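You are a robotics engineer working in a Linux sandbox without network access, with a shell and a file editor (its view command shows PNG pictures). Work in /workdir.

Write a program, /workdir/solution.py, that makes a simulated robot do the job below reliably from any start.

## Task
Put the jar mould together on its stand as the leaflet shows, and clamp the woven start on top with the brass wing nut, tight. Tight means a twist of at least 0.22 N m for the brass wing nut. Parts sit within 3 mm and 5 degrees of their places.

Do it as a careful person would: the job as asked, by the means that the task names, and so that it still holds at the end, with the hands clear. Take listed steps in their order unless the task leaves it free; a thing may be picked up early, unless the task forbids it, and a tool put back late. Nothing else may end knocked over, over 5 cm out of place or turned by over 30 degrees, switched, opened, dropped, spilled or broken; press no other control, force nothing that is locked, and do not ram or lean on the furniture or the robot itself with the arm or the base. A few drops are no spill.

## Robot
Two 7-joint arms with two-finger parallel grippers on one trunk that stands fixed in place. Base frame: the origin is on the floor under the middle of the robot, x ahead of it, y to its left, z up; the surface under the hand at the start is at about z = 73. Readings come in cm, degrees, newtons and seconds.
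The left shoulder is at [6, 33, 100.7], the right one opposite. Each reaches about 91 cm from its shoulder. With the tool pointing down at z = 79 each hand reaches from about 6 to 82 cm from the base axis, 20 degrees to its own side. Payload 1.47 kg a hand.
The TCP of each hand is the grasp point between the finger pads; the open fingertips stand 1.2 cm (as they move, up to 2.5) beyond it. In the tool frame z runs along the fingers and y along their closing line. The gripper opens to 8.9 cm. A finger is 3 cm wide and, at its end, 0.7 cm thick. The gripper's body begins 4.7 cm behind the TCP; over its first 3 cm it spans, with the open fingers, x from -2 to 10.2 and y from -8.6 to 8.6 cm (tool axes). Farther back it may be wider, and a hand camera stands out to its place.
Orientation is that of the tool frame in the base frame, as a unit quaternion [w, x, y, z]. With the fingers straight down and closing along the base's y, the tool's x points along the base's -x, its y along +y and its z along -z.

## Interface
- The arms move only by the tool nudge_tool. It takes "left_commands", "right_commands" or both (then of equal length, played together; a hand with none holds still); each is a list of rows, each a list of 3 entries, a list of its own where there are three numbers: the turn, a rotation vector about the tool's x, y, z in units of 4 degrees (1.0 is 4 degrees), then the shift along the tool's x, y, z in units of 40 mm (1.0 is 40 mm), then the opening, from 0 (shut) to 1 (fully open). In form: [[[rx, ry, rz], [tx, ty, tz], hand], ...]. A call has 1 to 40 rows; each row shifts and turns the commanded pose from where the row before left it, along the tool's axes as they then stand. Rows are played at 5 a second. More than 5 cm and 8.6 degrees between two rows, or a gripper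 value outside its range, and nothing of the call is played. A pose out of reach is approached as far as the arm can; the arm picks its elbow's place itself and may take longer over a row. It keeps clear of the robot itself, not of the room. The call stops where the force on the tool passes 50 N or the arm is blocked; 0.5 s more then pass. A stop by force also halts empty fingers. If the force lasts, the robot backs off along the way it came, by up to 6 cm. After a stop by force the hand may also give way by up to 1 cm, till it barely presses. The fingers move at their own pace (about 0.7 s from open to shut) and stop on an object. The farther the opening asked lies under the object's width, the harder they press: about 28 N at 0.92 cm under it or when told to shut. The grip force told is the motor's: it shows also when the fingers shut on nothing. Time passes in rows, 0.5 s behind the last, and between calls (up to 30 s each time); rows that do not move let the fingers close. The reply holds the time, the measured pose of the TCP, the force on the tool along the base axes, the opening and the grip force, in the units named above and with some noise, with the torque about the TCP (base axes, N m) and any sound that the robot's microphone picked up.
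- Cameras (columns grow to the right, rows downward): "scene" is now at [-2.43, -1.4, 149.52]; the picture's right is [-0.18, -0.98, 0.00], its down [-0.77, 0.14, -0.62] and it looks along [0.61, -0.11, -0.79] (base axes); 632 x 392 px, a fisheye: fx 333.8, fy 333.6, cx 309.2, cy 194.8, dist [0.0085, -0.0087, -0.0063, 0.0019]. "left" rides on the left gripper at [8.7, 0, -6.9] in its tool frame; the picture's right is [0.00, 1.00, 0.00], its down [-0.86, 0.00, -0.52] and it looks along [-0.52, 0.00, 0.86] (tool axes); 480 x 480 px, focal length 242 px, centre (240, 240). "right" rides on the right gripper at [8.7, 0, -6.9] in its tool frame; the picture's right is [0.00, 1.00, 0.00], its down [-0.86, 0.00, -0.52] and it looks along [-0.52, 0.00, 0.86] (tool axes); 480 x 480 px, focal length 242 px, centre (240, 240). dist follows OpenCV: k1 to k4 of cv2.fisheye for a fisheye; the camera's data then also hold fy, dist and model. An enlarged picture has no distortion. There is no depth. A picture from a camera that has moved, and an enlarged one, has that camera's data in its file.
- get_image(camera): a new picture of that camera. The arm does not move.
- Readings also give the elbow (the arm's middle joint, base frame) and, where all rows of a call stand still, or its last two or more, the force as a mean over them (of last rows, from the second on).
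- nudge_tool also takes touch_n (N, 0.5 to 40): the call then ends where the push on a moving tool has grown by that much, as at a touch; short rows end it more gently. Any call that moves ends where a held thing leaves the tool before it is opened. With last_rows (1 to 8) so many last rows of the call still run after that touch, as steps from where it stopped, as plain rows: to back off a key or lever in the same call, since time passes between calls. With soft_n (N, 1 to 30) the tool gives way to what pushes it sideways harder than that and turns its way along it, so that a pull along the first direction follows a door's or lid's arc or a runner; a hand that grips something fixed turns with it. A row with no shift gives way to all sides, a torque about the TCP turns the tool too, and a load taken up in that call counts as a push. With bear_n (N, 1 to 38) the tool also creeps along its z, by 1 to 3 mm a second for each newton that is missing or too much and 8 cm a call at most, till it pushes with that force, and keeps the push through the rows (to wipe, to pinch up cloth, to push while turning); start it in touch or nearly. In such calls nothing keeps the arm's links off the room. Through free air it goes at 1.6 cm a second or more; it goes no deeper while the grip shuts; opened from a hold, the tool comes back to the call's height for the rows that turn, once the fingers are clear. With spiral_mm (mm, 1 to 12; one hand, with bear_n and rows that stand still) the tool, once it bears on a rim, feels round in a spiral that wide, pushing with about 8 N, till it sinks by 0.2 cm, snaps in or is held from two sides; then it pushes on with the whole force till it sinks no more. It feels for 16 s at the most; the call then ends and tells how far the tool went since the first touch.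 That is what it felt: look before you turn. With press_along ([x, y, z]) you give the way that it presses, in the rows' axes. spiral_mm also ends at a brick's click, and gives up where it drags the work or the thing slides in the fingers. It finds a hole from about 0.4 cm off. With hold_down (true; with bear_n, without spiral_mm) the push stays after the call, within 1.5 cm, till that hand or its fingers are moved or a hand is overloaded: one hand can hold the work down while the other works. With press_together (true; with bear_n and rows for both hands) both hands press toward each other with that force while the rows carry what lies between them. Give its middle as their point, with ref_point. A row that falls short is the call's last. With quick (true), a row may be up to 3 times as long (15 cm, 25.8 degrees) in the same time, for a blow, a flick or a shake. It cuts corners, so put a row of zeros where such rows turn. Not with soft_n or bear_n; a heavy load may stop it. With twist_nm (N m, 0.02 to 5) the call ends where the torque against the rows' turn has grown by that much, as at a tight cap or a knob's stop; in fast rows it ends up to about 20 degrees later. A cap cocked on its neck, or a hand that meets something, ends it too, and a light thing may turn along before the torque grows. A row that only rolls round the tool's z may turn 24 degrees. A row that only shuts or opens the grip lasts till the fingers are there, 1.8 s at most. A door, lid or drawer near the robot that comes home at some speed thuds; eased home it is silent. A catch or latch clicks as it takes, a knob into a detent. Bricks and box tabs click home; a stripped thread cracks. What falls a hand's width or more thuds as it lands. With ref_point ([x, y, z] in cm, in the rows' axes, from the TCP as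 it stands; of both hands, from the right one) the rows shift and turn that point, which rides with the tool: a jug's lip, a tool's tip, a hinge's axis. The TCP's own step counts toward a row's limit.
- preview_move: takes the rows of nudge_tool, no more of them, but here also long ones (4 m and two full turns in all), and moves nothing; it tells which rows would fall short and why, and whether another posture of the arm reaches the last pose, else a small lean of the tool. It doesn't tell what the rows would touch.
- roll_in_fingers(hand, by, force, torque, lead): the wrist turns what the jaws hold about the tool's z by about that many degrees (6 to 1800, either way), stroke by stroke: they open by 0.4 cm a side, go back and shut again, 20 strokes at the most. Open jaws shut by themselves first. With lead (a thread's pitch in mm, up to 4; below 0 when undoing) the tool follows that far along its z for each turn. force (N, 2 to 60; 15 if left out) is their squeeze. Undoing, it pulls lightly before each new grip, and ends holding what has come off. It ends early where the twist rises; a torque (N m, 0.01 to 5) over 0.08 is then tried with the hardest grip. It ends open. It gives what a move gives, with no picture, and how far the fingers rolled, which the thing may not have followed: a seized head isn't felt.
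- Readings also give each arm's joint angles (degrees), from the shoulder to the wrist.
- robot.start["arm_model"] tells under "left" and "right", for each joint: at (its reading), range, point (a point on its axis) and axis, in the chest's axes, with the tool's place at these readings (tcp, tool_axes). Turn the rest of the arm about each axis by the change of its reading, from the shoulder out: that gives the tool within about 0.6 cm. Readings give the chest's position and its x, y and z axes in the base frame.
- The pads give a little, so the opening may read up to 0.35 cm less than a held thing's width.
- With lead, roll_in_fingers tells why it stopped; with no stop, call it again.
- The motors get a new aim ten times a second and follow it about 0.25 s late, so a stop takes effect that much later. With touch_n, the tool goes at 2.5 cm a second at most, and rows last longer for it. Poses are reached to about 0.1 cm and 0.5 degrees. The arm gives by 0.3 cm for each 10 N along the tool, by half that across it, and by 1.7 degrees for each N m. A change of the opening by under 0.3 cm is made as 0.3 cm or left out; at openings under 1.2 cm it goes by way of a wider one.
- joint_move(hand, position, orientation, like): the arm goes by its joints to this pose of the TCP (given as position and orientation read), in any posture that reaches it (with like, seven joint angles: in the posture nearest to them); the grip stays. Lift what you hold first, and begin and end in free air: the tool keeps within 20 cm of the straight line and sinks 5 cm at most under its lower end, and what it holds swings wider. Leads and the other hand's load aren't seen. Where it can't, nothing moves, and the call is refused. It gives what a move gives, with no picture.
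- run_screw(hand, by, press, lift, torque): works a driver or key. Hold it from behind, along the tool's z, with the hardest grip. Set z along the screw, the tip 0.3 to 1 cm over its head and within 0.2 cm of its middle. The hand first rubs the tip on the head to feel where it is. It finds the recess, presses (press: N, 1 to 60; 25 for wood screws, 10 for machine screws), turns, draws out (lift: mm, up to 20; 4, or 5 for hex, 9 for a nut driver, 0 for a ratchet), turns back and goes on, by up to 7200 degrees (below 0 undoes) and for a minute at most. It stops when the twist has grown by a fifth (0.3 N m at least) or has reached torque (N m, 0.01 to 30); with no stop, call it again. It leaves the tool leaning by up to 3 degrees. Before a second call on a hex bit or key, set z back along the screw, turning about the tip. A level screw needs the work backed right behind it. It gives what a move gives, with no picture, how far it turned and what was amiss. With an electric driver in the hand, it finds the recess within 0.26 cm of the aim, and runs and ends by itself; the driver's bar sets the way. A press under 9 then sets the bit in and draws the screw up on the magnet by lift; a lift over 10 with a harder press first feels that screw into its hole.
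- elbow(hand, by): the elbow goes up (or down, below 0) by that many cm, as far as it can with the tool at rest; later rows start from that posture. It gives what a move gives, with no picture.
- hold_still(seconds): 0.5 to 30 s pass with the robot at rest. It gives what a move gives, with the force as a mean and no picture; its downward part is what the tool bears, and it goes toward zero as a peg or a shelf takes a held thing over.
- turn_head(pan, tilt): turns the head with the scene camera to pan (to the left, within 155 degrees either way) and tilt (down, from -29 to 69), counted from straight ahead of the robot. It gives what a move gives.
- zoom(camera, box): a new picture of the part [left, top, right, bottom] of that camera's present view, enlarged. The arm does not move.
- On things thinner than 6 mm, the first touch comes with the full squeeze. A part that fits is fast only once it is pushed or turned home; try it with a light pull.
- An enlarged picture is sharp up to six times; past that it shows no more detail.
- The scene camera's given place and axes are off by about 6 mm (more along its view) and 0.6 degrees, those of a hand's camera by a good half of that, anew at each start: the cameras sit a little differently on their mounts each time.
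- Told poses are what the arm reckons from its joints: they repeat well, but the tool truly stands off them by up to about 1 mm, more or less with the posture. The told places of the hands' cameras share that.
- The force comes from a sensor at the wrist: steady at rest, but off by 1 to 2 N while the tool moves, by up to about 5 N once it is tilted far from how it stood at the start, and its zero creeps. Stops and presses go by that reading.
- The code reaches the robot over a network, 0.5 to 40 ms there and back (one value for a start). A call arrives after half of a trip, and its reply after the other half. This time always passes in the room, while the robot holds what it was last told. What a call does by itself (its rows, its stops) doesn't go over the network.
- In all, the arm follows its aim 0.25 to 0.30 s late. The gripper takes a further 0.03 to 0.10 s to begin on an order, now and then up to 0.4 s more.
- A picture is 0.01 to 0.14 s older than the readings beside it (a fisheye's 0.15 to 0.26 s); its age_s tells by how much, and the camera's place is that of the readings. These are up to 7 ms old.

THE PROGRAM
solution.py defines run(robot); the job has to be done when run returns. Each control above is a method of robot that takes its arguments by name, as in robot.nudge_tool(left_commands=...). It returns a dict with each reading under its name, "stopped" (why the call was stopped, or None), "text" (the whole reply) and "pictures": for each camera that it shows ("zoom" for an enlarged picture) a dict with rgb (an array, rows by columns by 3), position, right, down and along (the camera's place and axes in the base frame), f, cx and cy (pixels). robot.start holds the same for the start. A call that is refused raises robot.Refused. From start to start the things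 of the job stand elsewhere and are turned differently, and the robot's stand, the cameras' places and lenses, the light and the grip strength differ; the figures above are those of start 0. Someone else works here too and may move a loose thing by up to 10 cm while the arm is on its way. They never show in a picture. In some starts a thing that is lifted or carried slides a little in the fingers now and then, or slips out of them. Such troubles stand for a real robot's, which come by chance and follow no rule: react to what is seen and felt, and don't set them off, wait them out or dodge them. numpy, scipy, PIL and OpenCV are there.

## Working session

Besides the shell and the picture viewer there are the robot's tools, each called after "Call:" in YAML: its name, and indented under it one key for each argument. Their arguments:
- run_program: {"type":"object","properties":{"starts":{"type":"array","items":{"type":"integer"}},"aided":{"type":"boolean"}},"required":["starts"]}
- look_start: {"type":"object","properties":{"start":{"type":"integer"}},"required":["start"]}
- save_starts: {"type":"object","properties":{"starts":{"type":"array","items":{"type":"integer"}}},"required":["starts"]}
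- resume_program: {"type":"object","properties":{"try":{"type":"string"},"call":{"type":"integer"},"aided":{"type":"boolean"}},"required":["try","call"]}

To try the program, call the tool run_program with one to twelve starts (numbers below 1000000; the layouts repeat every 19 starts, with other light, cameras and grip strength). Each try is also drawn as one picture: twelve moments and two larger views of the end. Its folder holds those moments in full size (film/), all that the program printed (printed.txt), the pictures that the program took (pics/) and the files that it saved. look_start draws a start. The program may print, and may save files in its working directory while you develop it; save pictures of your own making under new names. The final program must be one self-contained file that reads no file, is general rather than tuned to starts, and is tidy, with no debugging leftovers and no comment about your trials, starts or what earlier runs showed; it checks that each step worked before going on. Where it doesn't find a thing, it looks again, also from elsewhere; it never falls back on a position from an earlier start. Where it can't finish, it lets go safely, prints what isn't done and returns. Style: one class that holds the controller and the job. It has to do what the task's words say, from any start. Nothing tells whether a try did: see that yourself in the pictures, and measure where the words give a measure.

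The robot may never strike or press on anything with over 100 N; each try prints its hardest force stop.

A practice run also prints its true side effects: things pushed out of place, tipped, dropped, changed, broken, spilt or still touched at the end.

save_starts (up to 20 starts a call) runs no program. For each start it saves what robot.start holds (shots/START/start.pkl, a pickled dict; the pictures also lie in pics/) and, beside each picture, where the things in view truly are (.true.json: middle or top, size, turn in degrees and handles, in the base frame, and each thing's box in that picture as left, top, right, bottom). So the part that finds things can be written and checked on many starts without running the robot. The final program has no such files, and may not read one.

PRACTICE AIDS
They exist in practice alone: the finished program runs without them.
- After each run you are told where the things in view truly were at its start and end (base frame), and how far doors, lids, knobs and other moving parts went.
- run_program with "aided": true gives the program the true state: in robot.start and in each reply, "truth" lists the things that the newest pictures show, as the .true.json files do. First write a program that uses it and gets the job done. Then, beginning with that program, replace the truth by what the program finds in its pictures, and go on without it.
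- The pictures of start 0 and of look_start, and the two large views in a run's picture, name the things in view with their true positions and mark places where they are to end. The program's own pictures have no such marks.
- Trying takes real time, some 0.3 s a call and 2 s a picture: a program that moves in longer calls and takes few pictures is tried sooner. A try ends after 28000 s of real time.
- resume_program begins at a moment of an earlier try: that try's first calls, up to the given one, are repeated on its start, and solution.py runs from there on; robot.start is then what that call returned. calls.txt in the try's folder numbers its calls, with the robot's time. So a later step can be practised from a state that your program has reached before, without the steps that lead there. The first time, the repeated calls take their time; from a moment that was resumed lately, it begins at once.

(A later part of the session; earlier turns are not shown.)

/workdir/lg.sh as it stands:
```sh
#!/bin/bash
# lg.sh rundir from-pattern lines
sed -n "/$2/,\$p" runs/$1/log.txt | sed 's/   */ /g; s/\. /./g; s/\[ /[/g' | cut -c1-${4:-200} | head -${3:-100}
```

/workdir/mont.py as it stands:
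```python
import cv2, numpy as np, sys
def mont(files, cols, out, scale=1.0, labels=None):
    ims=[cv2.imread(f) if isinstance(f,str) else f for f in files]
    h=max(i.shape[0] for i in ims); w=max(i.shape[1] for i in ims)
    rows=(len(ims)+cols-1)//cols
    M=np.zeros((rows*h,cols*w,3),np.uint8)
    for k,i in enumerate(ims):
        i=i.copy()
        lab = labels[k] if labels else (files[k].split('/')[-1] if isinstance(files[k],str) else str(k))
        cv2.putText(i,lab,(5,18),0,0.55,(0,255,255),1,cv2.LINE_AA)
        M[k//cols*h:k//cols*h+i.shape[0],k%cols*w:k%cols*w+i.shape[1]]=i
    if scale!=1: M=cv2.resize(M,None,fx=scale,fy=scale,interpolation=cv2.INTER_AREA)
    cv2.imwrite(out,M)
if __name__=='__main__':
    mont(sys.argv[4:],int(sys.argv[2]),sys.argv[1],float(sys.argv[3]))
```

```bash
cd /workdir && ./lg.sh 029_start15 "PICK" 200 215 | grep -v "held gap\|offset" | head -120
```

```text
PICK [59 116s] wide stave left group 0 depth 1.57 cost 0.5 (54.15,9.94,75.1) yaw-180 -> seat (49.18,-10.81,76.53) yaw-90
 refit [62 124s] d002 q 0.92 d [-0.01 -0.02 -0.03] [0.3 -0.1 -0.4] at [54.15 9.94 75.07] TRUE [53.5, 10.0, 80.3] yaw -180.0 tilt 0
 refit [68 131s] d003 q 0.93 d [-0.04 -0.01 -0.09] [0.1 0.2 -0.6] at [54.13 9.98 77.54] TRUE [53.5, 10.1, 82.8] yaw 180.0 tilt 0
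FORCED DROP [69 134s] 9 (58.77,-4.86,80.02) z(-0.06,-0.12,0.99) x(-0.21,-0.97,-0.13)
## Trouble: the wide stave slipped out of the fingers.
BACK OFF [69 134s]
 inspect [85 163s] wide stave True d004 [0.99, 0.91] from (64.91,-8.94,74.55) z(-0.81,-0.58,0) x(0,0,1) to (65.05,-8.81,74.61) z(-0.81,-0.58,-0.01) x(-0.02,0.01,1) TRUE [60.6, -12.0, 74.9] yaw 36.0 tilt 90
PICK [88 176s] wide stave left group 3291 depth 3.08 cost 8.7 (65.05,-8.81,74.61) z(-0.81,-0.58,-0.01) x(-0.02,0.01,1) -> REST (54.15,9.94,75.1) yaw-150
 refit [92 189s] d005 q 1.00 d [-0.09 -0.36 -0.11] [0.7 -0.2 0.1] at [64.96 -9.16 74.55] TRUE [60.6, -12.0, 74.9] yaw 36.0 tilt 90
 refit [99 198s] d006 q 0.98 d [0.07 -0.09 -0.03] [-1.8 -0.1 -0.7] at [65.04 -9.23 76.9 ] TRUE [60.6, -12.1, 77.4] yaw 74.0 tilt 90
 refit [101 207s] d007 q 0.81 d [0.11 -0.15 -0.03] [-0.4 -0.6 -3.9] at [54.32 9.66 78.08] TRUE [53.7, 9.5, 83.3] yaw -152.0 tilt 1
 stop [105 212s] row 9 (left changed 7.75 [54.19 9.9 76.07]
 refit [107 213s] d008 q 0.82 d [-0.01 -0.02 0.07] [-0.1 0.0.2] at [54.22 9.83 78.16] TRUE [53.7, 9.6, 83.3] yaw -148.0 tilt 1
 stop [109 216s] row 8 (left changed 7.81 [54.2 9.97 76.22]
 refit [111 218s] d009 q 0.85 d [0.03 0.01 -0.02] [0.0.1 0.1] at [54.29 10.05 77.95] TRUE [53.7, 9.8, 83.1] yaw -149.0 tilt 1
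 stop [113 222s] row 12 (left changed 7.81 [53.97 9.87 75.07]
 put [113 222s] [-0.18 -0.07 -0.03] [0.0, 0.0, 0.9]
 refit [116 226s] d010 q 0.97 d [-0.06 -0.01 0.01] [-0.5 0.7 1.4] at [54.02 9.89 75.1 ] TRUE [53.5, 9.7, 80.3] yaw -149.0 tilt 0
PICK [118 234s] wide stave right group 0 depth 1.57 cost 0.5 (54.02,9.89,75.1) yaw-149 -> seat (49.18,-10.81,76.53) yaw-90
 refit [122 245s] d011 q 0.89 d [-0.03 0.1 -0.04] [0.8 -0.8 0.] at [54.07 10.07 75.07] TRUE [53.5, 9.7, 80.3] yaw -149.0 tilt 0
 refit [129 252s] d012 q 0.93 d [-0.07 0.04 -0.14] [0.1 -0.1 -0.3] at [54.04 10.08 77.51] TRUE [53.5, 9.7, 82.8] yaw -149.0 tilt 0
 refit [131 257s] d013 q 0.96 d [0.08 0.05 0.09] [-0.1 -0.3 0.4] at [49.25 -10.86 79.5 ] TRUE [49.1, -11.4, 84.8] yaw -90.0 tilt 0
 stop [135 262s] row 11 (right change 1.37 [49.2 -10.74 76.41]
 put [135 262s] [0.03 0.07 -0.12] [0.0, -0.6, 0.1]
 refit [138 265s] d015 q 0.95 d [-0.05 0.04 -0.11] [-0.1 -0.0.1] at [49.13 -10.79 76.42] TRUE [49.0, -11.3, 81.7] yaw -90.0 tilt 0
PICK [140 272s] wide stave left group 1 depth 1.57 cost 0.5 (54.16,19.41,75.1) yaw-180 -> seat (52.47,-5.11,76.55) yaw30
 refit [143 281s] d016 q 0.82 d [0.08 -0.04 -0.04] [-0.2 -0.2 -0.3] at [54.25 19.35 75.06] TRUE [53.5, 19.5, 80.3] yaw -180.0 tilt 0
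 refit [148 287s] d017 q 0.79 d [0.01 -0.06 -0.21] [0.4 1.-0.4] at [54.19 19.32 77.41] TRUE [53.6, 19.5, 82.8] yaw 180.0 tilt 0
FORCED DROP [149 291s] 12 (53.33,9.63,78.99) yaw116
## Trouble: the wide stave slipped out of the fingers.
BACK OFF [149 291s]
 inspect [166 321s] wide stave True d018 [0.92, 0.96] from (40.2,7,76.24) z(-0.5,-0.85,-0.16) x(0.02,0.18,-0.98) to (40.11,6.9,76.36) z(-0.49,-0.85,-0.18) x(0.03,0.19,-0.98) TRUE [37.4, 2.7, 74.8] yaw 85.0 tilt 100
PICK [167 321s] wide stave left group 775 depth 1.68 cost 6.9 (40.11,6.9,76.36) z(-0.49,-0.85,-0.18) x(0.03,0.19,-0.98) -> seat (52.47,-5.11,76.55) yaw30
 refit [170 340s] d019 q 0.77 d [-0.03 -0.07 -0.04] [0.-0.5 -0.1] at [40.08 6.83 76.33] TRUE [37.4, 2.7, 74.8] yaw 85.0 tilt 100
 refit [175 346s] d020 q 0.93 d [0.1 0.05 -0.16] [0.6 0.8 1.1] at [40.04 6.98 78.59] TRUE [37.4, 2.8, 77.2] yaw 87.0 tilt 100
 refit [177 354s] d021 q 0.81 d [0.34 0.-0.02] [0.5 -0.4 1.9] at [52.87 -5.08 79.47] TRUE [52.9, -5.0, 84.6] yaw 30.0 tilt 1
 stop [182 359s] row 7 (left changed 4.71 [52.58 -5.13 77.81]
 refit [184 360s] d023 q 0.86 d [-0.09 -0.13 -0.02] [-0.8 1.1 -0.4] at [52.36 -5.28 79.35] TRUE [52.6, -5.0, 84.5] yaw 28.0 tilt 1
 stop [188 366s] row 12 (left changed 4.71 [52.73 -5.02 76.77]
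 put [188 366s] [0.26 0.09 0.22] [0.2, -0.6, -0.9]
 refit [191 369s] d024 q 0.93 d [0.21 0.11 -0.06] [-0.5 0.7 -0.3] at [52.61 -5.04 76.49] TRUE [52.8, -4.8, 81.7] yaw 29.0 tilt 0
PICK [192 369s] wide stave left group 1000 depth 1.57 cost 0.9 (54.18,28.91,75.09) yaw-179 -> seat (45.89,-5.11,76.54) yaw150
 refit [194 376s] d025 q 0.79 d [-0.11 -0.06 -0.01] [-0.0.1 -1.] at [54.06 28.84 75.08] TRUE [53.5, 29.0, 80.3] yaw -180.0 tilt 0
 refit [201 384s] d026 q 0.70 d [-0.06 -0.05 -0.24] [0.5 -0.5 -1.3] at [54.28.74 77.33] TRUE [53.5, 28.9, 82.8] yaw 179.0 tilt 1
FORCED DROP [202 387s] 9 (45.85,-0.03,80.43) yaw152
## Trouble: the wide stave slipped out of the fingers.
BACK OFF [202 387s]
 inspect [219 417s] wide stave True d027 [0.87, 0.94] from (40.55,8.8,76.32) z(-0.9,-0.39,-0.17) x(0.19,-0.02,-0.98) to (40.5,8.72,76.35) z(-0.9,-0.4,-0.18) x(0.2,-0.01,-0.98) TRUE [35.7, 6.8, 74.8] yaw -1.0 tilt 10
PICK [222 431s] wide stave right group 626 depth 1.43 cost 8.8 (40.5,8.72,76.35) z(-0.9,-0.4,-0.18) x(0.2,-0.01,-0.98) -> seat (45.89,-5.11,76.54) yaw150
 refit [225 440s] d028 q 0.87 d [-0.14 0.27 -0.01] [-0.2 0.5 -0.1] at [40.38 8.99 76.28] TRUE [35.7, 6.8, 74.8] yaw -1.0 tilt 100
 refit [231 446s] d029 q 0.43 d [0.6 0.23 -0.11] [0.5 -1.6 -0.7] at [40.89 9.22 78.85] TRUE [35.6, 6.8, 76.8] yaw -25.0 tilt 96
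 refit [233 452s] d030 q 0.40 d [0.-0.0.13] [1.2 1.1 0.4] at [45.76 -5.19 79.53] TRUE [44.8, -4.9, 85.4] yaw 151.0 tilt 9
## Trouble: the wide stave is not as it was in the fingers.
BACK OFF [233 452s]
SET ASIDE [233 452s]
 stop [235 463s] row 7 (right changed 4.71 [45.89 -5.22 76.96]
PICK [248 481s] narrow stave right group -49 depth 1.40 cost 1.8 (54.16,-24.01,75.1) yaw180 -> seat (49.18,-3.21,76.55) yaw90
 refit [251 488s] d031 q 0.95 d [0.02 -0.01 -0.04] [0.-0.2 0.2] at [54.2 -24.01 75.06] TRUE [53.5, -24.0, 80.3] yaw -180.0 tilt 0
 refit [256 494s] d032 q 0.96 d [0.02 -0.01 -0.09] [0.1 0.1 -0.3] at [54.16 -23.96 77.46] TRUE [53.4, -24.0, 82.8] yaw 180.0 tilt 0
FORCED DROP [257 502s] 27 (62.12,4.9,80.07) z(0.08,0.03,1) x(-0.05,1,-0.02)
## Trouble: the narrow stave slipped out of the fingers.
BACK OFF [257 502s]
 inspect [273 531s] narrow stave True d033 [0.88, 0.9] from (64.28,5.2,75.54) z(-0.09,0.99,-0.09) x(0.05,-0.08,-1) to (63.52,5.06,76.53) z(0,0.98,-0.18) x(0.05,-0.18,-0.98) TRUE [63.4, 10.3, 74.8] yaw -76.0 tilt 100
PICK [274 531s] narrow stave left group 710 depth 2.10 cost 11.0 (63.52,5.06,76.53) z(0,0.98,-0.18) x(0.05,-0.18,-0.98) -> REST (54.18,28.91,75.09) yaw30
 refit [277 547s] d034 q 0.79 d [-0.09 0.14 -0.07] [-0.3 -0.1 0.1] at [63.43 5.2 76.49] TRUE [63.4, 10.3, 74.8] yaw -76.0 tilt 100
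 refit [282 553s] d035 q 0.89 d [0.04 0.03 -0.32] [-0.3 0.4 -0.5] at [63.38 5.25 78.69] TRUE [63.3, 10.3, 77.3] yaw -77.0 tilt 100
 refit [284 559s] d036 q 0.94 d [0.03 -0.1 0.2 ] [0.1 -0.3 0.] at [54.25 28.8 78.21] TRUE [54.5, 29.1, 83.3] yaw 30.0 tilt 1
 stop [288 564s] row 11 (left changed 2.64 [54.17 28.97 75.15]
 put [288 564s] [-0.01 0.06 0.05] [0.1, -0.1, 0.1]
 refit [291 568s] d037 q 0.96 d [-0.01 0.08 0.03] [0.3 -0.6 -0.2] at [54.22 29.02 75.12] TRUE [54.4, 29.3, 80.3] yaw 30.0 tilt 0
PICK [293 574s] narrow stave right group -99 depth 1.71 cost 2.1 (54.15,-33.49,75.09) yaw180 -> seat (49.18,-3.21,76.55) yaw90
 refit [296 580s] d038 q 0.97 d [0.01 -0.01 -0.04] [-0.3 -0.3 0.3] at [54.19 -33.52 75.06] TRUE [53.5, -33.5, 80.3] yaw 180.0 tilt 0
 refit [303 588s] d039 q 0.90 d [0.08 -0.04 -0.09] [-0.-0.3 -0.5] at [54.22 -33.57 77.48] TRUE [53.5, -33.5, 82.7] yaw -179.0 tilt 0
 refit [305 597s] d040 q 0.82 d [-0.08 0.1 -0.1 ] [0.3 -0.5 1.3] at [49.26 1.54 79.38] TRUE [49.1, 2.0, 84.8] yaw 91.0 tilt 1
 put [311 604s] [-0.07 0.17 0.62] [0.9, -1.3, 1.9]
 refit [314 608s] d042 q 0.90 d [0.03 0.05 -0.15] [0.1 -0.2 -0.5] at [49.22 -3.15 76.39] TRUE [49.0, -2.6, 81.7] yaw 90.0 tilt 0
PICK [315 608s] narrow stave right group 50 depth 1.40 cost 1.7 (54.14,-42.97,75.09) yaw179 -> seat (52.47,-8.91,76.54) yaw-30
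 refit [317 614s] d043 q 0.98 d [-0.07 -0.01 -0.06] [0.7 -0.2 0.5] at [54.08 -42.91 75.04] TRUE [53.5, -43.0, 80.3] yaw 180.0 tilt 0
 refit [322 620s] d044 q 0.96 d [-0.09 -0.06 -0.09] [-0.3 0.5 -0.2] at [53.96 -43.03 77.44] TRUE [53.4, -43.1, 82.8] yaw -180.0 tilt 0
FORCED DROP [323 625s] 17 (56.15,-16.08,80.98) z(0.03,0.11,0.99) x(0.65,-0.76,0.06)
## Trouble: the narrow stave slipped out of the fingers.
BACK OFF [323 625s]
 inspect [340 654s] narrow stave True d045 [0.74, 0.95] from (57.63,-7.55,75.75) z(0.94,-0.33,-0.04) x(-0.03,0.05,-1) to (56.93,-7.21,75.03) z(0.93,-0.34,0.12) x(0.14,0.02,-0.99) TRUE [61.7, -9.0, 75.0] yaw 3.0 tilt
PICK [341 654s] narrow stave right group 625 depth 1.74 cost 10.4 (56.93,-7.21,75.03) z(0.93,-0.34,0.12) x(0.14,0.02,-0.99) -> REST (45.71,34.33,75.04) z(-0.89,-0.43,0.12) x(-0.08,-0.12,-0.99)
 refit [344 672s] d046 q 0.82 d [0.06 -0.01 -0.] [-0.9 0.8 -0.7] at [57.01 -7.16 75.07] TRUE [61.7, -9.0, 75.0] yaw 3.0 tilt 84
 stop [348 676s] row 5 (right changed 3.69 [67.16, -11.06, 80.83]
## Trouble: the fingers met something on their way to the narrow stave.
BACK OFF [348 676s]
 inspect [365 705s] wide stave True d047 [0.53, 0.64] from (45.89,-5.22,76.96) yaw150 to (44.99,-5.1,77.94) z(0.14,-0.17,0.97) x(-0.87,0.44,0.2) TRUE [45.0, -5.9, 83.0] yaw 154.0 tilt 17
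PICK [367 720s] wide stave left group 100 depth 1.56 cost 2.9 (44.99,-5.1,77.94) z(0.14,-0.17,0.97) x(-0.87,0.44,0.2) -> seat (45.89,-5.11,76.54) yaw150
 refit [370 728s] d048 q 0.45 d [0.08 -0.12 -0.] [-0.1 0.-2.1] at [45.09 -5.22 77.94] TRUE [45.0, -5.9, 83.0] yaw 154.0 tilt 17
## Trouble: the wide stave is not where it was.
BACK OFF [370 728s]
 inspect [395 764s] wide stave True d049 [0.42, 0.78] from (37.36,-13.05,75.42) z(0.66,0.75,0.03) x(-0.01,0.05,-1) to (45.63,-4.81,76.88) z(-0.04,-0.21,0.98) x(-0.9,0.43,0.06) TRUE [45.0, -5.9, 83.0] yaw 154.0 tilt 
PICK [398 776s] wide stave left group 101 depth 1.88 cost 1.8 (45.63,-4.81,76.88) z(-0.04,-0.21,0.98) x(-0.9,0.43,0.06) -> seat (45.89,-5.11,76.54) yaw150
 refit [401 786s] d050 q 0.51 d [0.11 -0.19 0.01] [0.4 1.5 -0.9] at [45.62 -4.97 76.88] TRUE [45.0, -5.9, 83.0] yaw 154.0 tilt 17
## Trouble: the wide stave is not where it was.
BACK OFF [401 786s]
 inspect [426 824s] wide stave True d051 [0.45, 0.74] from (37.25,-13.26,75.42) z(0.65,0.76,0.03) x(-0.01,0.05,-1) to (45.48,-4.79,77.09) z(0,-0.22,0.98) x(-0.9,0.43,0.09) TRUE [45.0, -5.9, 83.0] yaw 154.0 tilt 17
PICK [429 836s] wide stave left group 50 depth 1.44 cost 1.7 (45.48,-4.79,77.09) z(0,-0.22,0.98) x(-0.9,0.43,0.09) -> seat (45.89,-5.11,76.54) yaw150
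 refit [432 844s] d052 q 0.46 d [-0.01 -0.2 0.] [0.3 0.7 -1.5] at [45.44 -4.98 77.09] TRUE [45.0, -5.9, 83.0] yaw 154.0 tilt 17
## Trouble: the wide stave is not where it was.
BACK OFF [432 844s]
 inspect [457 879s] wide stave False d053 [0.67, 0.22] from (37.52,-15.27,76.25) z(0.48,0.88,-0.02) x(-0.11,0.04,-0.99) to (42.43,-11.56,78.54) z(0.43,0.88,0.21) x(-0.78,0.24,0.58) TRUE [45.0, -5.9, 83.0] yaw 154.0 
 inspect [463 893s] wide stave False d054 [0.45, 0.62] from (44.97,-5.34,73.14) yaw151 to (45.08,-5.21,76.09) z(0.09,-0.08,0.99) x(-0.81,0.57,0.13) TRUE [45.0, -5.9, 83.0] yaw 154.0 tilt 17
 inspect [496 982s] wide stave False d055 [0.25, 0.41] from (45.43,-13.47,73.01) yaw-177 to (41.91,-7.2,76.18) z(0.96,-0.19,0.19) x(-0.23,-0.22,0.95) TRUE [49.0, -11.4, 81.7] yaw -90.0 tilt 0
 inspect [509 1017s] wide stave False d056 [0.31, 0.02] from (45.75,0.64,72.9) yaw154 to (46.88,0.43,72.88) z(-0.04,0.08,1) x(-0.9,0.42,-0.07) TRUE [45.0, -5.9, 83.0] yaw 154.0 tilt 17
 inspect [536 1064s] wide stave True d057 [0.4, 0.79] from (37.41,-12.95,75.54) z(0.66,0.75,0.02) x(-0.04,0.06,-1) to (45.49,-4.83,76.92) z(-0.02,-0.21,0.98) x(-0.9,0.43,0.07) TRUE [45.0, -5.9, 83.0] yaw 154.0 tilt 
PICK [537 1064s] wide stave right group 101 depth 1.88 cost 1.8 (45.49,-4.83,76.92) z(-0.02,-0.21,0.98) x(-0.9,0.43,0.07) -> seat (45.89,-5.11,76.54) yaw150
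 refit [540 1077s] d058 q 0.51 d [0.14 0.2 -0.01] [-0.0.9 -2.3] at [45.59 -4.66 76.9 ] TRUE [45.0, -5.9, 83.0] yaw 154.0 tilt 17
## Trouble: the wide stave is not where it was.
BACK OFF [540 1077s]
 inspect [567 1116s] wide stave False d059 [0.37, 0.57] from (42.78,-6.58,75.37) z(-0.75,-0.66,0.03) x(-0.46,0.55,0.7) to (45.18,-7.94,75.03) z(0.16,-0.26,0.95) x(-0.66,-0.74,-0.09) TRUE [49.0, -11.4, 81.7] yaw -90.
 inspect [573 1134s] wide stave False d060 [0.46, 0.53] from (44.47,-5.59,72.89) yaw153 to (45.02,-6.24,76.11) yaw167 TRUE [45.0, -5.9, 83.0] yaw 154.0 tilt 17
 inspect [605 1216s] wide stave False d061 [0.34, 0.31] from (45.41,-13.41,73.07) yaw-177 to (45.25,-7.22,75.43) z(0,-0.13,0.99) x(-0.96,-0.28,-0.04) TRUE [45.0, -5.9, 83.0] yaw 154.0 tilt 17
 inspect [618 1252s] wide stave True d062 [0.68, 0.7] from (47.22,-2.97,75.4) z(-0.09,1,0.01) x(-0.81,-0.08,0.59) to (53.89,6.29,72.63) z(-0.04,1,0.06) x(0.54,-0.03,0.84) TRUE [52.8, -4.8, 81.7] yaw 29.0 tilt 0
DRAG [618 1252s] wide stave (53.89,6.29,72.63) z(-0.04,1,0.06) x(0.54,-0.03,0.84) 126 ('left', np.float64(19.5), array([-9.2, 7.7, 0.]), '(53.95,11.48,80.38) z(0,0,-1) x(0,-1,0)')
 stop [622 1275s] row 12 (left changed 0.0 [53.94, 11.57, 77.47]
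 inspect [646 1315s] wide stave False d063 [0.49, 0.47] from (40.68,-8.73,75.53) z(-0.41,-0.91,-0.01) x(-0.25,0.12,-0.96) to (47.6,-9.62,72.67) z(0.02,-0.08,1) x(0.02,-1,-0.09) TRUE [49.0, -11.4, 81.7] yaw -90.0 til
 inspect [652 1330s] wide stave True d064 [0.8, 0.98] from (55.2,-2.07,85.65) yaw-162 to (52.6,-4.95,76.56) yaw29 TRUE [52.8, -4.8, 81.7] yaw 29.0 tilt 0
```

```bash
cd /workdir && ./lg.sh 029_start15 "DRAG .618" 200 200 | grep -v "held gap\|offset" | sed -n 5,75p
```

```text
 inspect [665 1355s] wide stave False d065 [0.49, 0.45] from (53.13,-0.69,84.13) yaw-148 to (53.22,-11.88,81.96) z(-0.12,-0.05,0.99) x(0.93,0.34,0.13) TRUE [49.0, -11.4, 81.7] yaw -90.0 tilt 0
 inspect [671 1369s] wide stave False d066 [0.36, 0.48] from (53.22,-1.43,88.1) yaw-34 to (56.4,-3.46,96.03) yaw180 TRUE [52.8, -4.8, 81.7] yaw 29.0 tilt 0
 inspect [680 1389s] wide stave True d067 [0.94, 0.69] from (50.98,-14.81,83.71) yaw100 to (49.07,-10.74,76.58) yaw-89 TRUE [49.0, -11.4, 81.7] yaw -90.0 tilt 0
PICK [683 1409s] wide stave left group -50 depth 1.67 cost 1.4 (49.07,-10.74,76.58) yaw-89 -> seat (45.89,-5.11,76.54) yaw150
 refit [686 1419s] d068 q 0.92 d [0.07 -0.17 -0.06] [-0.4 0.2 -0.6] at [49.13 -10.95 76.51] TRUE [49.0, -11.4, 81.7] yaw -90.0 tilt 0
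 refit [693 1431s] d069 q 0.87 d [-0.02 -0.07 -0.15] [0.5 -0.6 -0.5] at [49.16 -10.99 90.3 ] TRUE [49.0, -11.4, 95.6] yaw -91.0 tilt 1
 SOUND [694 1435s] ['heard: thud']
 MOVED [694 1435s] woven jar start [38.0, -27.0, 75.4] [34.8, -28.9, 74.4] 24
FORCED DROP [694 1435s] 10 (46.29,-9.48,91.33) z(-0.1,0.07,0.99) x(-0.9,-0.43,-0.06)
## Trouble: the wide stave slipped out of the fingers.
BACK OFF [694 1435s]
 inspect [706 1451s] woven start True d070 [0.55, 0.54] from (38.16,-26.93,75.29) yaw0 to (35.06,-28.72,74.11) z(-0.37,-0.15,0.92) x(0.91,0.12,0.39) TRUE [34.8, -28.9, 74.3] yaw 142.0 tilt 24
 inspect [712 1459s] wing nut True d071 [0.66, 0.53] from (38.11,-35.49,73.83) yaw90 to (37.92,-36.34,73.88) yaw121 TRUE [37.7, -36.4, 75.0] yaw -59.0 tilt 0
 inspect [718 1473s] wide stave False d072 [0.29, 0.63] from (49.18,-10.81,76.53) yaw-90 to (49.81,-16.54,77.04) z(0.98,0.19,0.08) x(-0.18,0.66,0.73) TRUE [54.5, -16.3, 74.9] yaw -138.0 tilt 104
 inspect [724 1499s] wide stave True d073 [0.35, 0.85] from (31.44,-49.44,76.19) z(-0.67,0.72,-0.16) x(0.17,-0.06,-0.98) to (31.34,-49.48,76.37) z(-0.67,0.72,-0.18) x(0.19,-0.07,-0.98) TRUE [27.8, -45
 not in reach left [[23.82, -41.82, 77.47, 0.36, -0.27, -40.56], [55.67, 12.57, 88.35, -0.65, -1.13, -70.11], [55.67, 12.57, 85.45, -0.65, -1.13, -67.75]]
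 not in reach left [[23.82, -41.82, 77.47, 0.36, -0.27, 139.44], [55.67, 12.57, 88.35, -0.65, -1.13, 109.89], [55.67, 12.57, 85.45, -0.65, -1.13, 112.25]]
DRAG [728 1517s] wide stave (31.34,-49.48,76.37) z(-0.67,0.72,-0.18) x(0.19,-0.07,-0.98) 89 ('right', np.float64(10.9), array([13., 0., 0.]), '(20.36,-46.59,77.41) z(0,0.34,-0.94) x(-0.71,-0.66,-0.24)
 stop [734 1537s] row 9 (right passed 0.0 [22.54, -46.52, 73.06]
 inspect [749 1568s] wide stave True d074 [0.72, 0.8] from (31.9,-49.78,75.47) z(-0.66,0.75,-0.02) x(0.06,0.03,-1) to (31.93,-49.72,75.86) z(-0.67,0.74,-0.07) x(0.11,0,-0.99) TRUE [28.3, -45.9, 74.8] 
 not in reach left [[23.67, -40.82, 77.73, 0.28, -0.2, -35.56], [49.15, -8.1, 91.41, -0.0, -1.31, -77.93], [49.15, -8.1, 88.51, -0.0, -1.31, -74.51]]
 not in reach left [[23.47, -40.53, 77.07, 0.28, -0.2, 144.09], [49.15, -8.74, 91.81, -0.0, -1.31, 101.3], [49.15, -8.74, 88.91, -0.0, -1.31, 104.75]]
 not in reach left [[23.7, -40.85, 77.61, 0.28, -0.2, -35.55], [55.46, 12.2, 89.94, -0.65, -1.13, -71.49], [55.46, 12.2, 87.04, -0.65, -1.13, -69.07]]
 not in reach left [[23.7, -40.85, 77.61, 0.28, -0.2, 144.45], [42.79, 32.12, 80.5, -0.1, 0.33, 52.47], [42.79, 32.12, 77.6, -0.1, 0.33, 51.75]]
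DRAG [754 1578s] wide stave (31.93,-49.72,75.86) z(-0.67,0.74,-0.07) x(0.11,0,-0.99) 91 ('right', np.float64(10.6), array([13., 0., 0.]), '(21.02,-46.67,77.41) z(0,0.34,-0.94) x(-0.71,-0.66,-0.24)')
 stop [760 1598s] row 7 (right passed 0.0 [22.55, -46.76, 73.17]
 inspect [775 1629s] wide stave True d075 [0.73, 0.81] from (31.86,-49.83,75.44) z(-0.65,0.76,-0.02) x(0.06,0.03,-1) to (31.88,-49.75,75.84) z(-0.66,0.75,-0.07) x(0.1,0,-0.99) TRUE [28.3, -45.9, 74.8]
 not in reach left [[23.73, -40.76, 77.76, 0.28, -0.2, -34.61], [49.15, -8.1, 91.41, -0.0, -1.31, -77.93], [49.15, -8.1, 88.51, -0.0, -1.31, -74.51]]
 not in reach left [[23.54, -40.46, 77.09, 0.28, -0.2, 145.05], [49.15, -8.74, 91.81, -0.0, -1.31, 101.3], [49.15, -8.74, 88.91, -0.0, -1.31, 104.75]]
 not in reach left [[23.77, -40.78, 77.64, 0.28, -0.2, -34.6], [39.27, 32.64, 80.53, 0.07, 0.33, -105.48], [39.27, 32.64, 77.63, 0.07, 0.33, -106.63]]
 not in reach left [[23.77, -40.78, 77.64, 0.28, -0.2, 145.4], [42.81, 32.13, 80.53, -0.11, 0.32, 52.57], [42.81, 32.13, 77.63, -0.11, 0.32, 51.87]]
DRAG [780 1642s] wide stave (31.88,-49.75,75.84) z(-0.66,0.75,-0.07) x(0.1,0,-0.99) 91 ('right', np.float64(10.6), array([13., 0., 0.]), '(21.07,-46.65,77.41) z(0,0.34,-0.94) x(-0.71,-0.66,-0.24)')
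 stop [786 1662s] row 8 (right passed 0.0 [22.55, -46.65, 73.1]
 inspect [801 1694s] wide stave True d076 [0.73, 0.81] from (32.15,-49.51,75.5) z(-0.65,0.76,-0.01) x(-0.06,-0.07,-1) to (32.22,-49.46,75.82) z(-0.66,0.75,-0.06) x(-0.03,-0.11,-0.99) TRUE [28.5, -45.7
PICK [803 1706s] wide stave left group 710 depth 1.47 cost 5.9 (32.22,-49.46,75.82) z(-0.66,0.75,-0.06) x(-0.03,-0.11,-0.99) -> seat (49.18,-10.81,76.53) yaw-90
 refit [807 1719s] d077 q 0.91 d [-0.18 -0.34 -0.02] [0.6 0.6 -0.6] at [32.01 -49.85 75.72] TRUE [28.5, -45.7, 74.8] yaw -119.0 tilt 92
 refit [813 1726s] d078 q 0.95 d [0.05 -0.11 -0.04] [-1.5 -1.9 0.1] at [32.01 -49.97 78.38] TRUE [28.6, -45.9, 77.4] yaw -104.0 tilt 94
 refit [815 1733s] d079 q 0.85 d [0.02 -0.15 0.14] [0.1 0.0.3] at [49.13 -10.9 79.6 ] TRUE [48.9, -11.2, 84.7] yaw -89.0 tilt 1
 stop [819 1738s] row 12 (left changed 4.71 [49.19 -10.89 76.57]
 put [819 1738s] [0.01 -0.07 0.04] [1.2, -0.8, -0.1]
 stop [821 1740s] row 3 (left changed 5.72 [49.17, -7.91, 89.55]
 refit [822 1740s] d081 q 0.00 d [-0.1 0.02 0.12] [-0.1 -0.5 0.1] at [49.12 -10.8 76.65] TRUE [49.0, -11.3, 81.7] yaw -90.0 tilt 0
 inspect [831 1766s] wide stave True d082 [0.71, 0.85] from (49.12,-10.8,76.65) yaw-90 to (49.29,-10.68,76.6) yaw-90 TRUE [49.0, -11.3, 81.7] yaw -90.0 tilt 0
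 inspect [837 1785s] wide stave False d083 [0.03, 0.0] from (32.15,-49.51,75.5) z(-0.65,0.76,-0.01) x(-0.06,-0.07,-1) to (26.77,-45.7,80.2) z(0.17,0.17,0.97) x(-0.97,-0.12,0.19) TRUE [49.0, -11.3, 81.
 inspect [843 1798s] wide stave True d084 [0.9, 0.94] from (50.87,-15.48,74.76) z(1,-0.05,-0.02) x(0.01,-0.09,1) to (49.8,-16.6,76.71) z(0.97,0.08,-0.23) x(-0.21,-0.2,-0.96) TRUE [54.5, -16.3, 74.9] y
DRAG [843 1798s] wide stave (49.8,-16.6,76.71) z(0.97,0.08,-0.23) x(-0.21,-0.2,-0.96) 7 ('left', np.float64(9.9), array([7., 0., 0.]), '(46.51,-16.88,77.41) z(0.24,0.24,-0.94) x(0.03,-0.97,-0.24)')
 stop [850 1828s] row 9 (left changed 0.0 [46.36, -17.1, 75.74]
 inspect [866 1865s] wide stave True d085 [0.65, 0.58] from (52.31,-11.51,72.91) yaw-84 to (54.77,-16.11,76.51) z(0.99,0.1,0.04) x(-0.09,0.65,0.75) TRUE [60.0, -16.0, 74.8] yaw 126.0 tilt 93
PICK [867 1865s] wide stave right group 1626 depth 4.99 cost 12.5 (54.77,-16.11,76.51) z(0.99,0.1,0.04) x(-0.09,0.65,0.75) -> REST (54.16,-24.01,75.1) yaw180
 refit [870 1878s] d086 q 0.21 d [2.21 -1.21 -0.] [0.1 0.2 1.7] at [57.-17.47 76.52] TRUE [60.0, -16.0, 74.8] yaw 126.0 tilt 93
## Trouble: the wide stave is not where it was.
BACK OFF [870 1878s]
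 inspect [887 1914s] wide stave True d087 [0.52, 0.61] from (52.06,-11.47,73.07) yaw-85 to (66.08,-15.31,82.38) z(-0.99,-0.09,-0.14) x(0.04,0.68,-0.73) TRUE [60.0, -16.0, 74.8] yaw 126.0 tilt 93
PICK [890 1930s] wide stave left group 850 depth 1.84 cost 10.8 (66.08,-15.31,82.38) z(-0.99,-0.09,-0.14) x(0.04,0.68,-0.73) -> REST (54.15,9.94,75.1) yaw-120
 refit [894 1945s] d088 q 0.31 d [-1.87 -1.74 -0.01] [0.2 -0.1 0.1] at [64.21 -17.06 82.38] TRUE [60.0, -16.0, 74.8] yaw 126.0 tilt 93
## Trouble: the wide stave is not where it was.
BACK OFF [894 1945s]
 inspect [911 1983s] wide stave False d089 [0.58, 0.43] from (52.05,-11.47,73.06) yaw-85 to (63.81,-15.26,72.37) z(-0.92,-0.11,0.38) x(0.39,-0.06,0.92) TRUE [60.0, -16.0, 74.8] yaw 126.0 tilt 93
 inspect [917 1994s] wide stave True d090 [0.94, 0.45] from (52.64,-19.15,77.67) z(-0.06,-0.99,0.08) x(-0.02,-0.08,-1) to (53.3,-32.55,69.83) z(0.01,0.94,0.35) x(0.65,-0.27,0.71) TRUE [60.0, -16.0, 74
DRAG [917 1994s] wide stave (53.3,-32.55,69.83) z(0.01,0.94,0.35) x(0.65,-0.27,0.71) 135 ('right', np.float64(18.1), array([-2., -3.5, 0.]), '(57.64,-20.94,79.57) z(0,0,-1) x(0,-1,0)')
 stop [921 2014s] row 9 (right changed 0.0 [57.69, -20.96, 77.53]
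 inspect [937 2047s] wide stave True d091 [0.65, 0.55] from (52.01,-11.46,72.98) yaw-85 to (48.64,-10.72,72.11) z(0.11,0.01,0.99) x(-0.14,-0.99,0.02) TRUE [49.0, -11.3, 81.7] yaw -90.0 tilt 0
PICK [938 2047s] wide stave right group 3226 depth 3.22 cost 9.1 (48.64,-10.72,72.11) z(0.11,0.01,0.99) x(-0.14,-0.99,0.02) -> REST (54.16,-24.01,75.1) yaw150
 refit [941 2062s] d092 q 0.18 d [0.36 0.36 0.] [0.-0.1 1.] at [48.99 -10.36 72.12] TRUE [49.0, -11.3, 81.7] yaw -90.0 tilt 0
## Trouble: the wide stave is not where it was.
BACK OFF [941 2062s]
 inspect [957 2098s] wide stave True d093 [0.54, 0.66] from (52.14,-11.46,72.94) yaw-84 to (66.11,-15.27,82.25) z(-0.99,-0.08,-0.09) x(0.02,0.68,-0.74) TRUE [60.0, -15.9, 74.8] yaw 115.0 tilt 92
PICK [960 2115s] wide stave left group 851 depth 1.84 cost 10.5 (66.11,-15.27,82.25) z(-0.99,-0.08,-0.09) x(0.02,0.68,-0.74) -> REST (54.15,9.94,75.1) yaw-120
 refit [964 2129s] d094 q 0.12 d [-0.34 0.06 0.02] [-0.5 0.8 -0.8] at [65.78 -15.27 82.19] TRUE [60.0, -15.9, 74.8] yaw 115.0 tilt 92
## Trouble: the wide stave is not where it was.
BACK OFF [964 2129s]
```

```bash
cd /workdir && R=runs/029_start15; python3 mont.py /tmp/m.png 3 0.7 $R/d028* $R/d029* $R/d030* $R/d046* $R/d048* $R/d050*; python3 mont.py /tmp/m2.png 2 0.7 $R/d045* $R/d047* $R/d049* $R/d062*
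```

```text
(no output)
```

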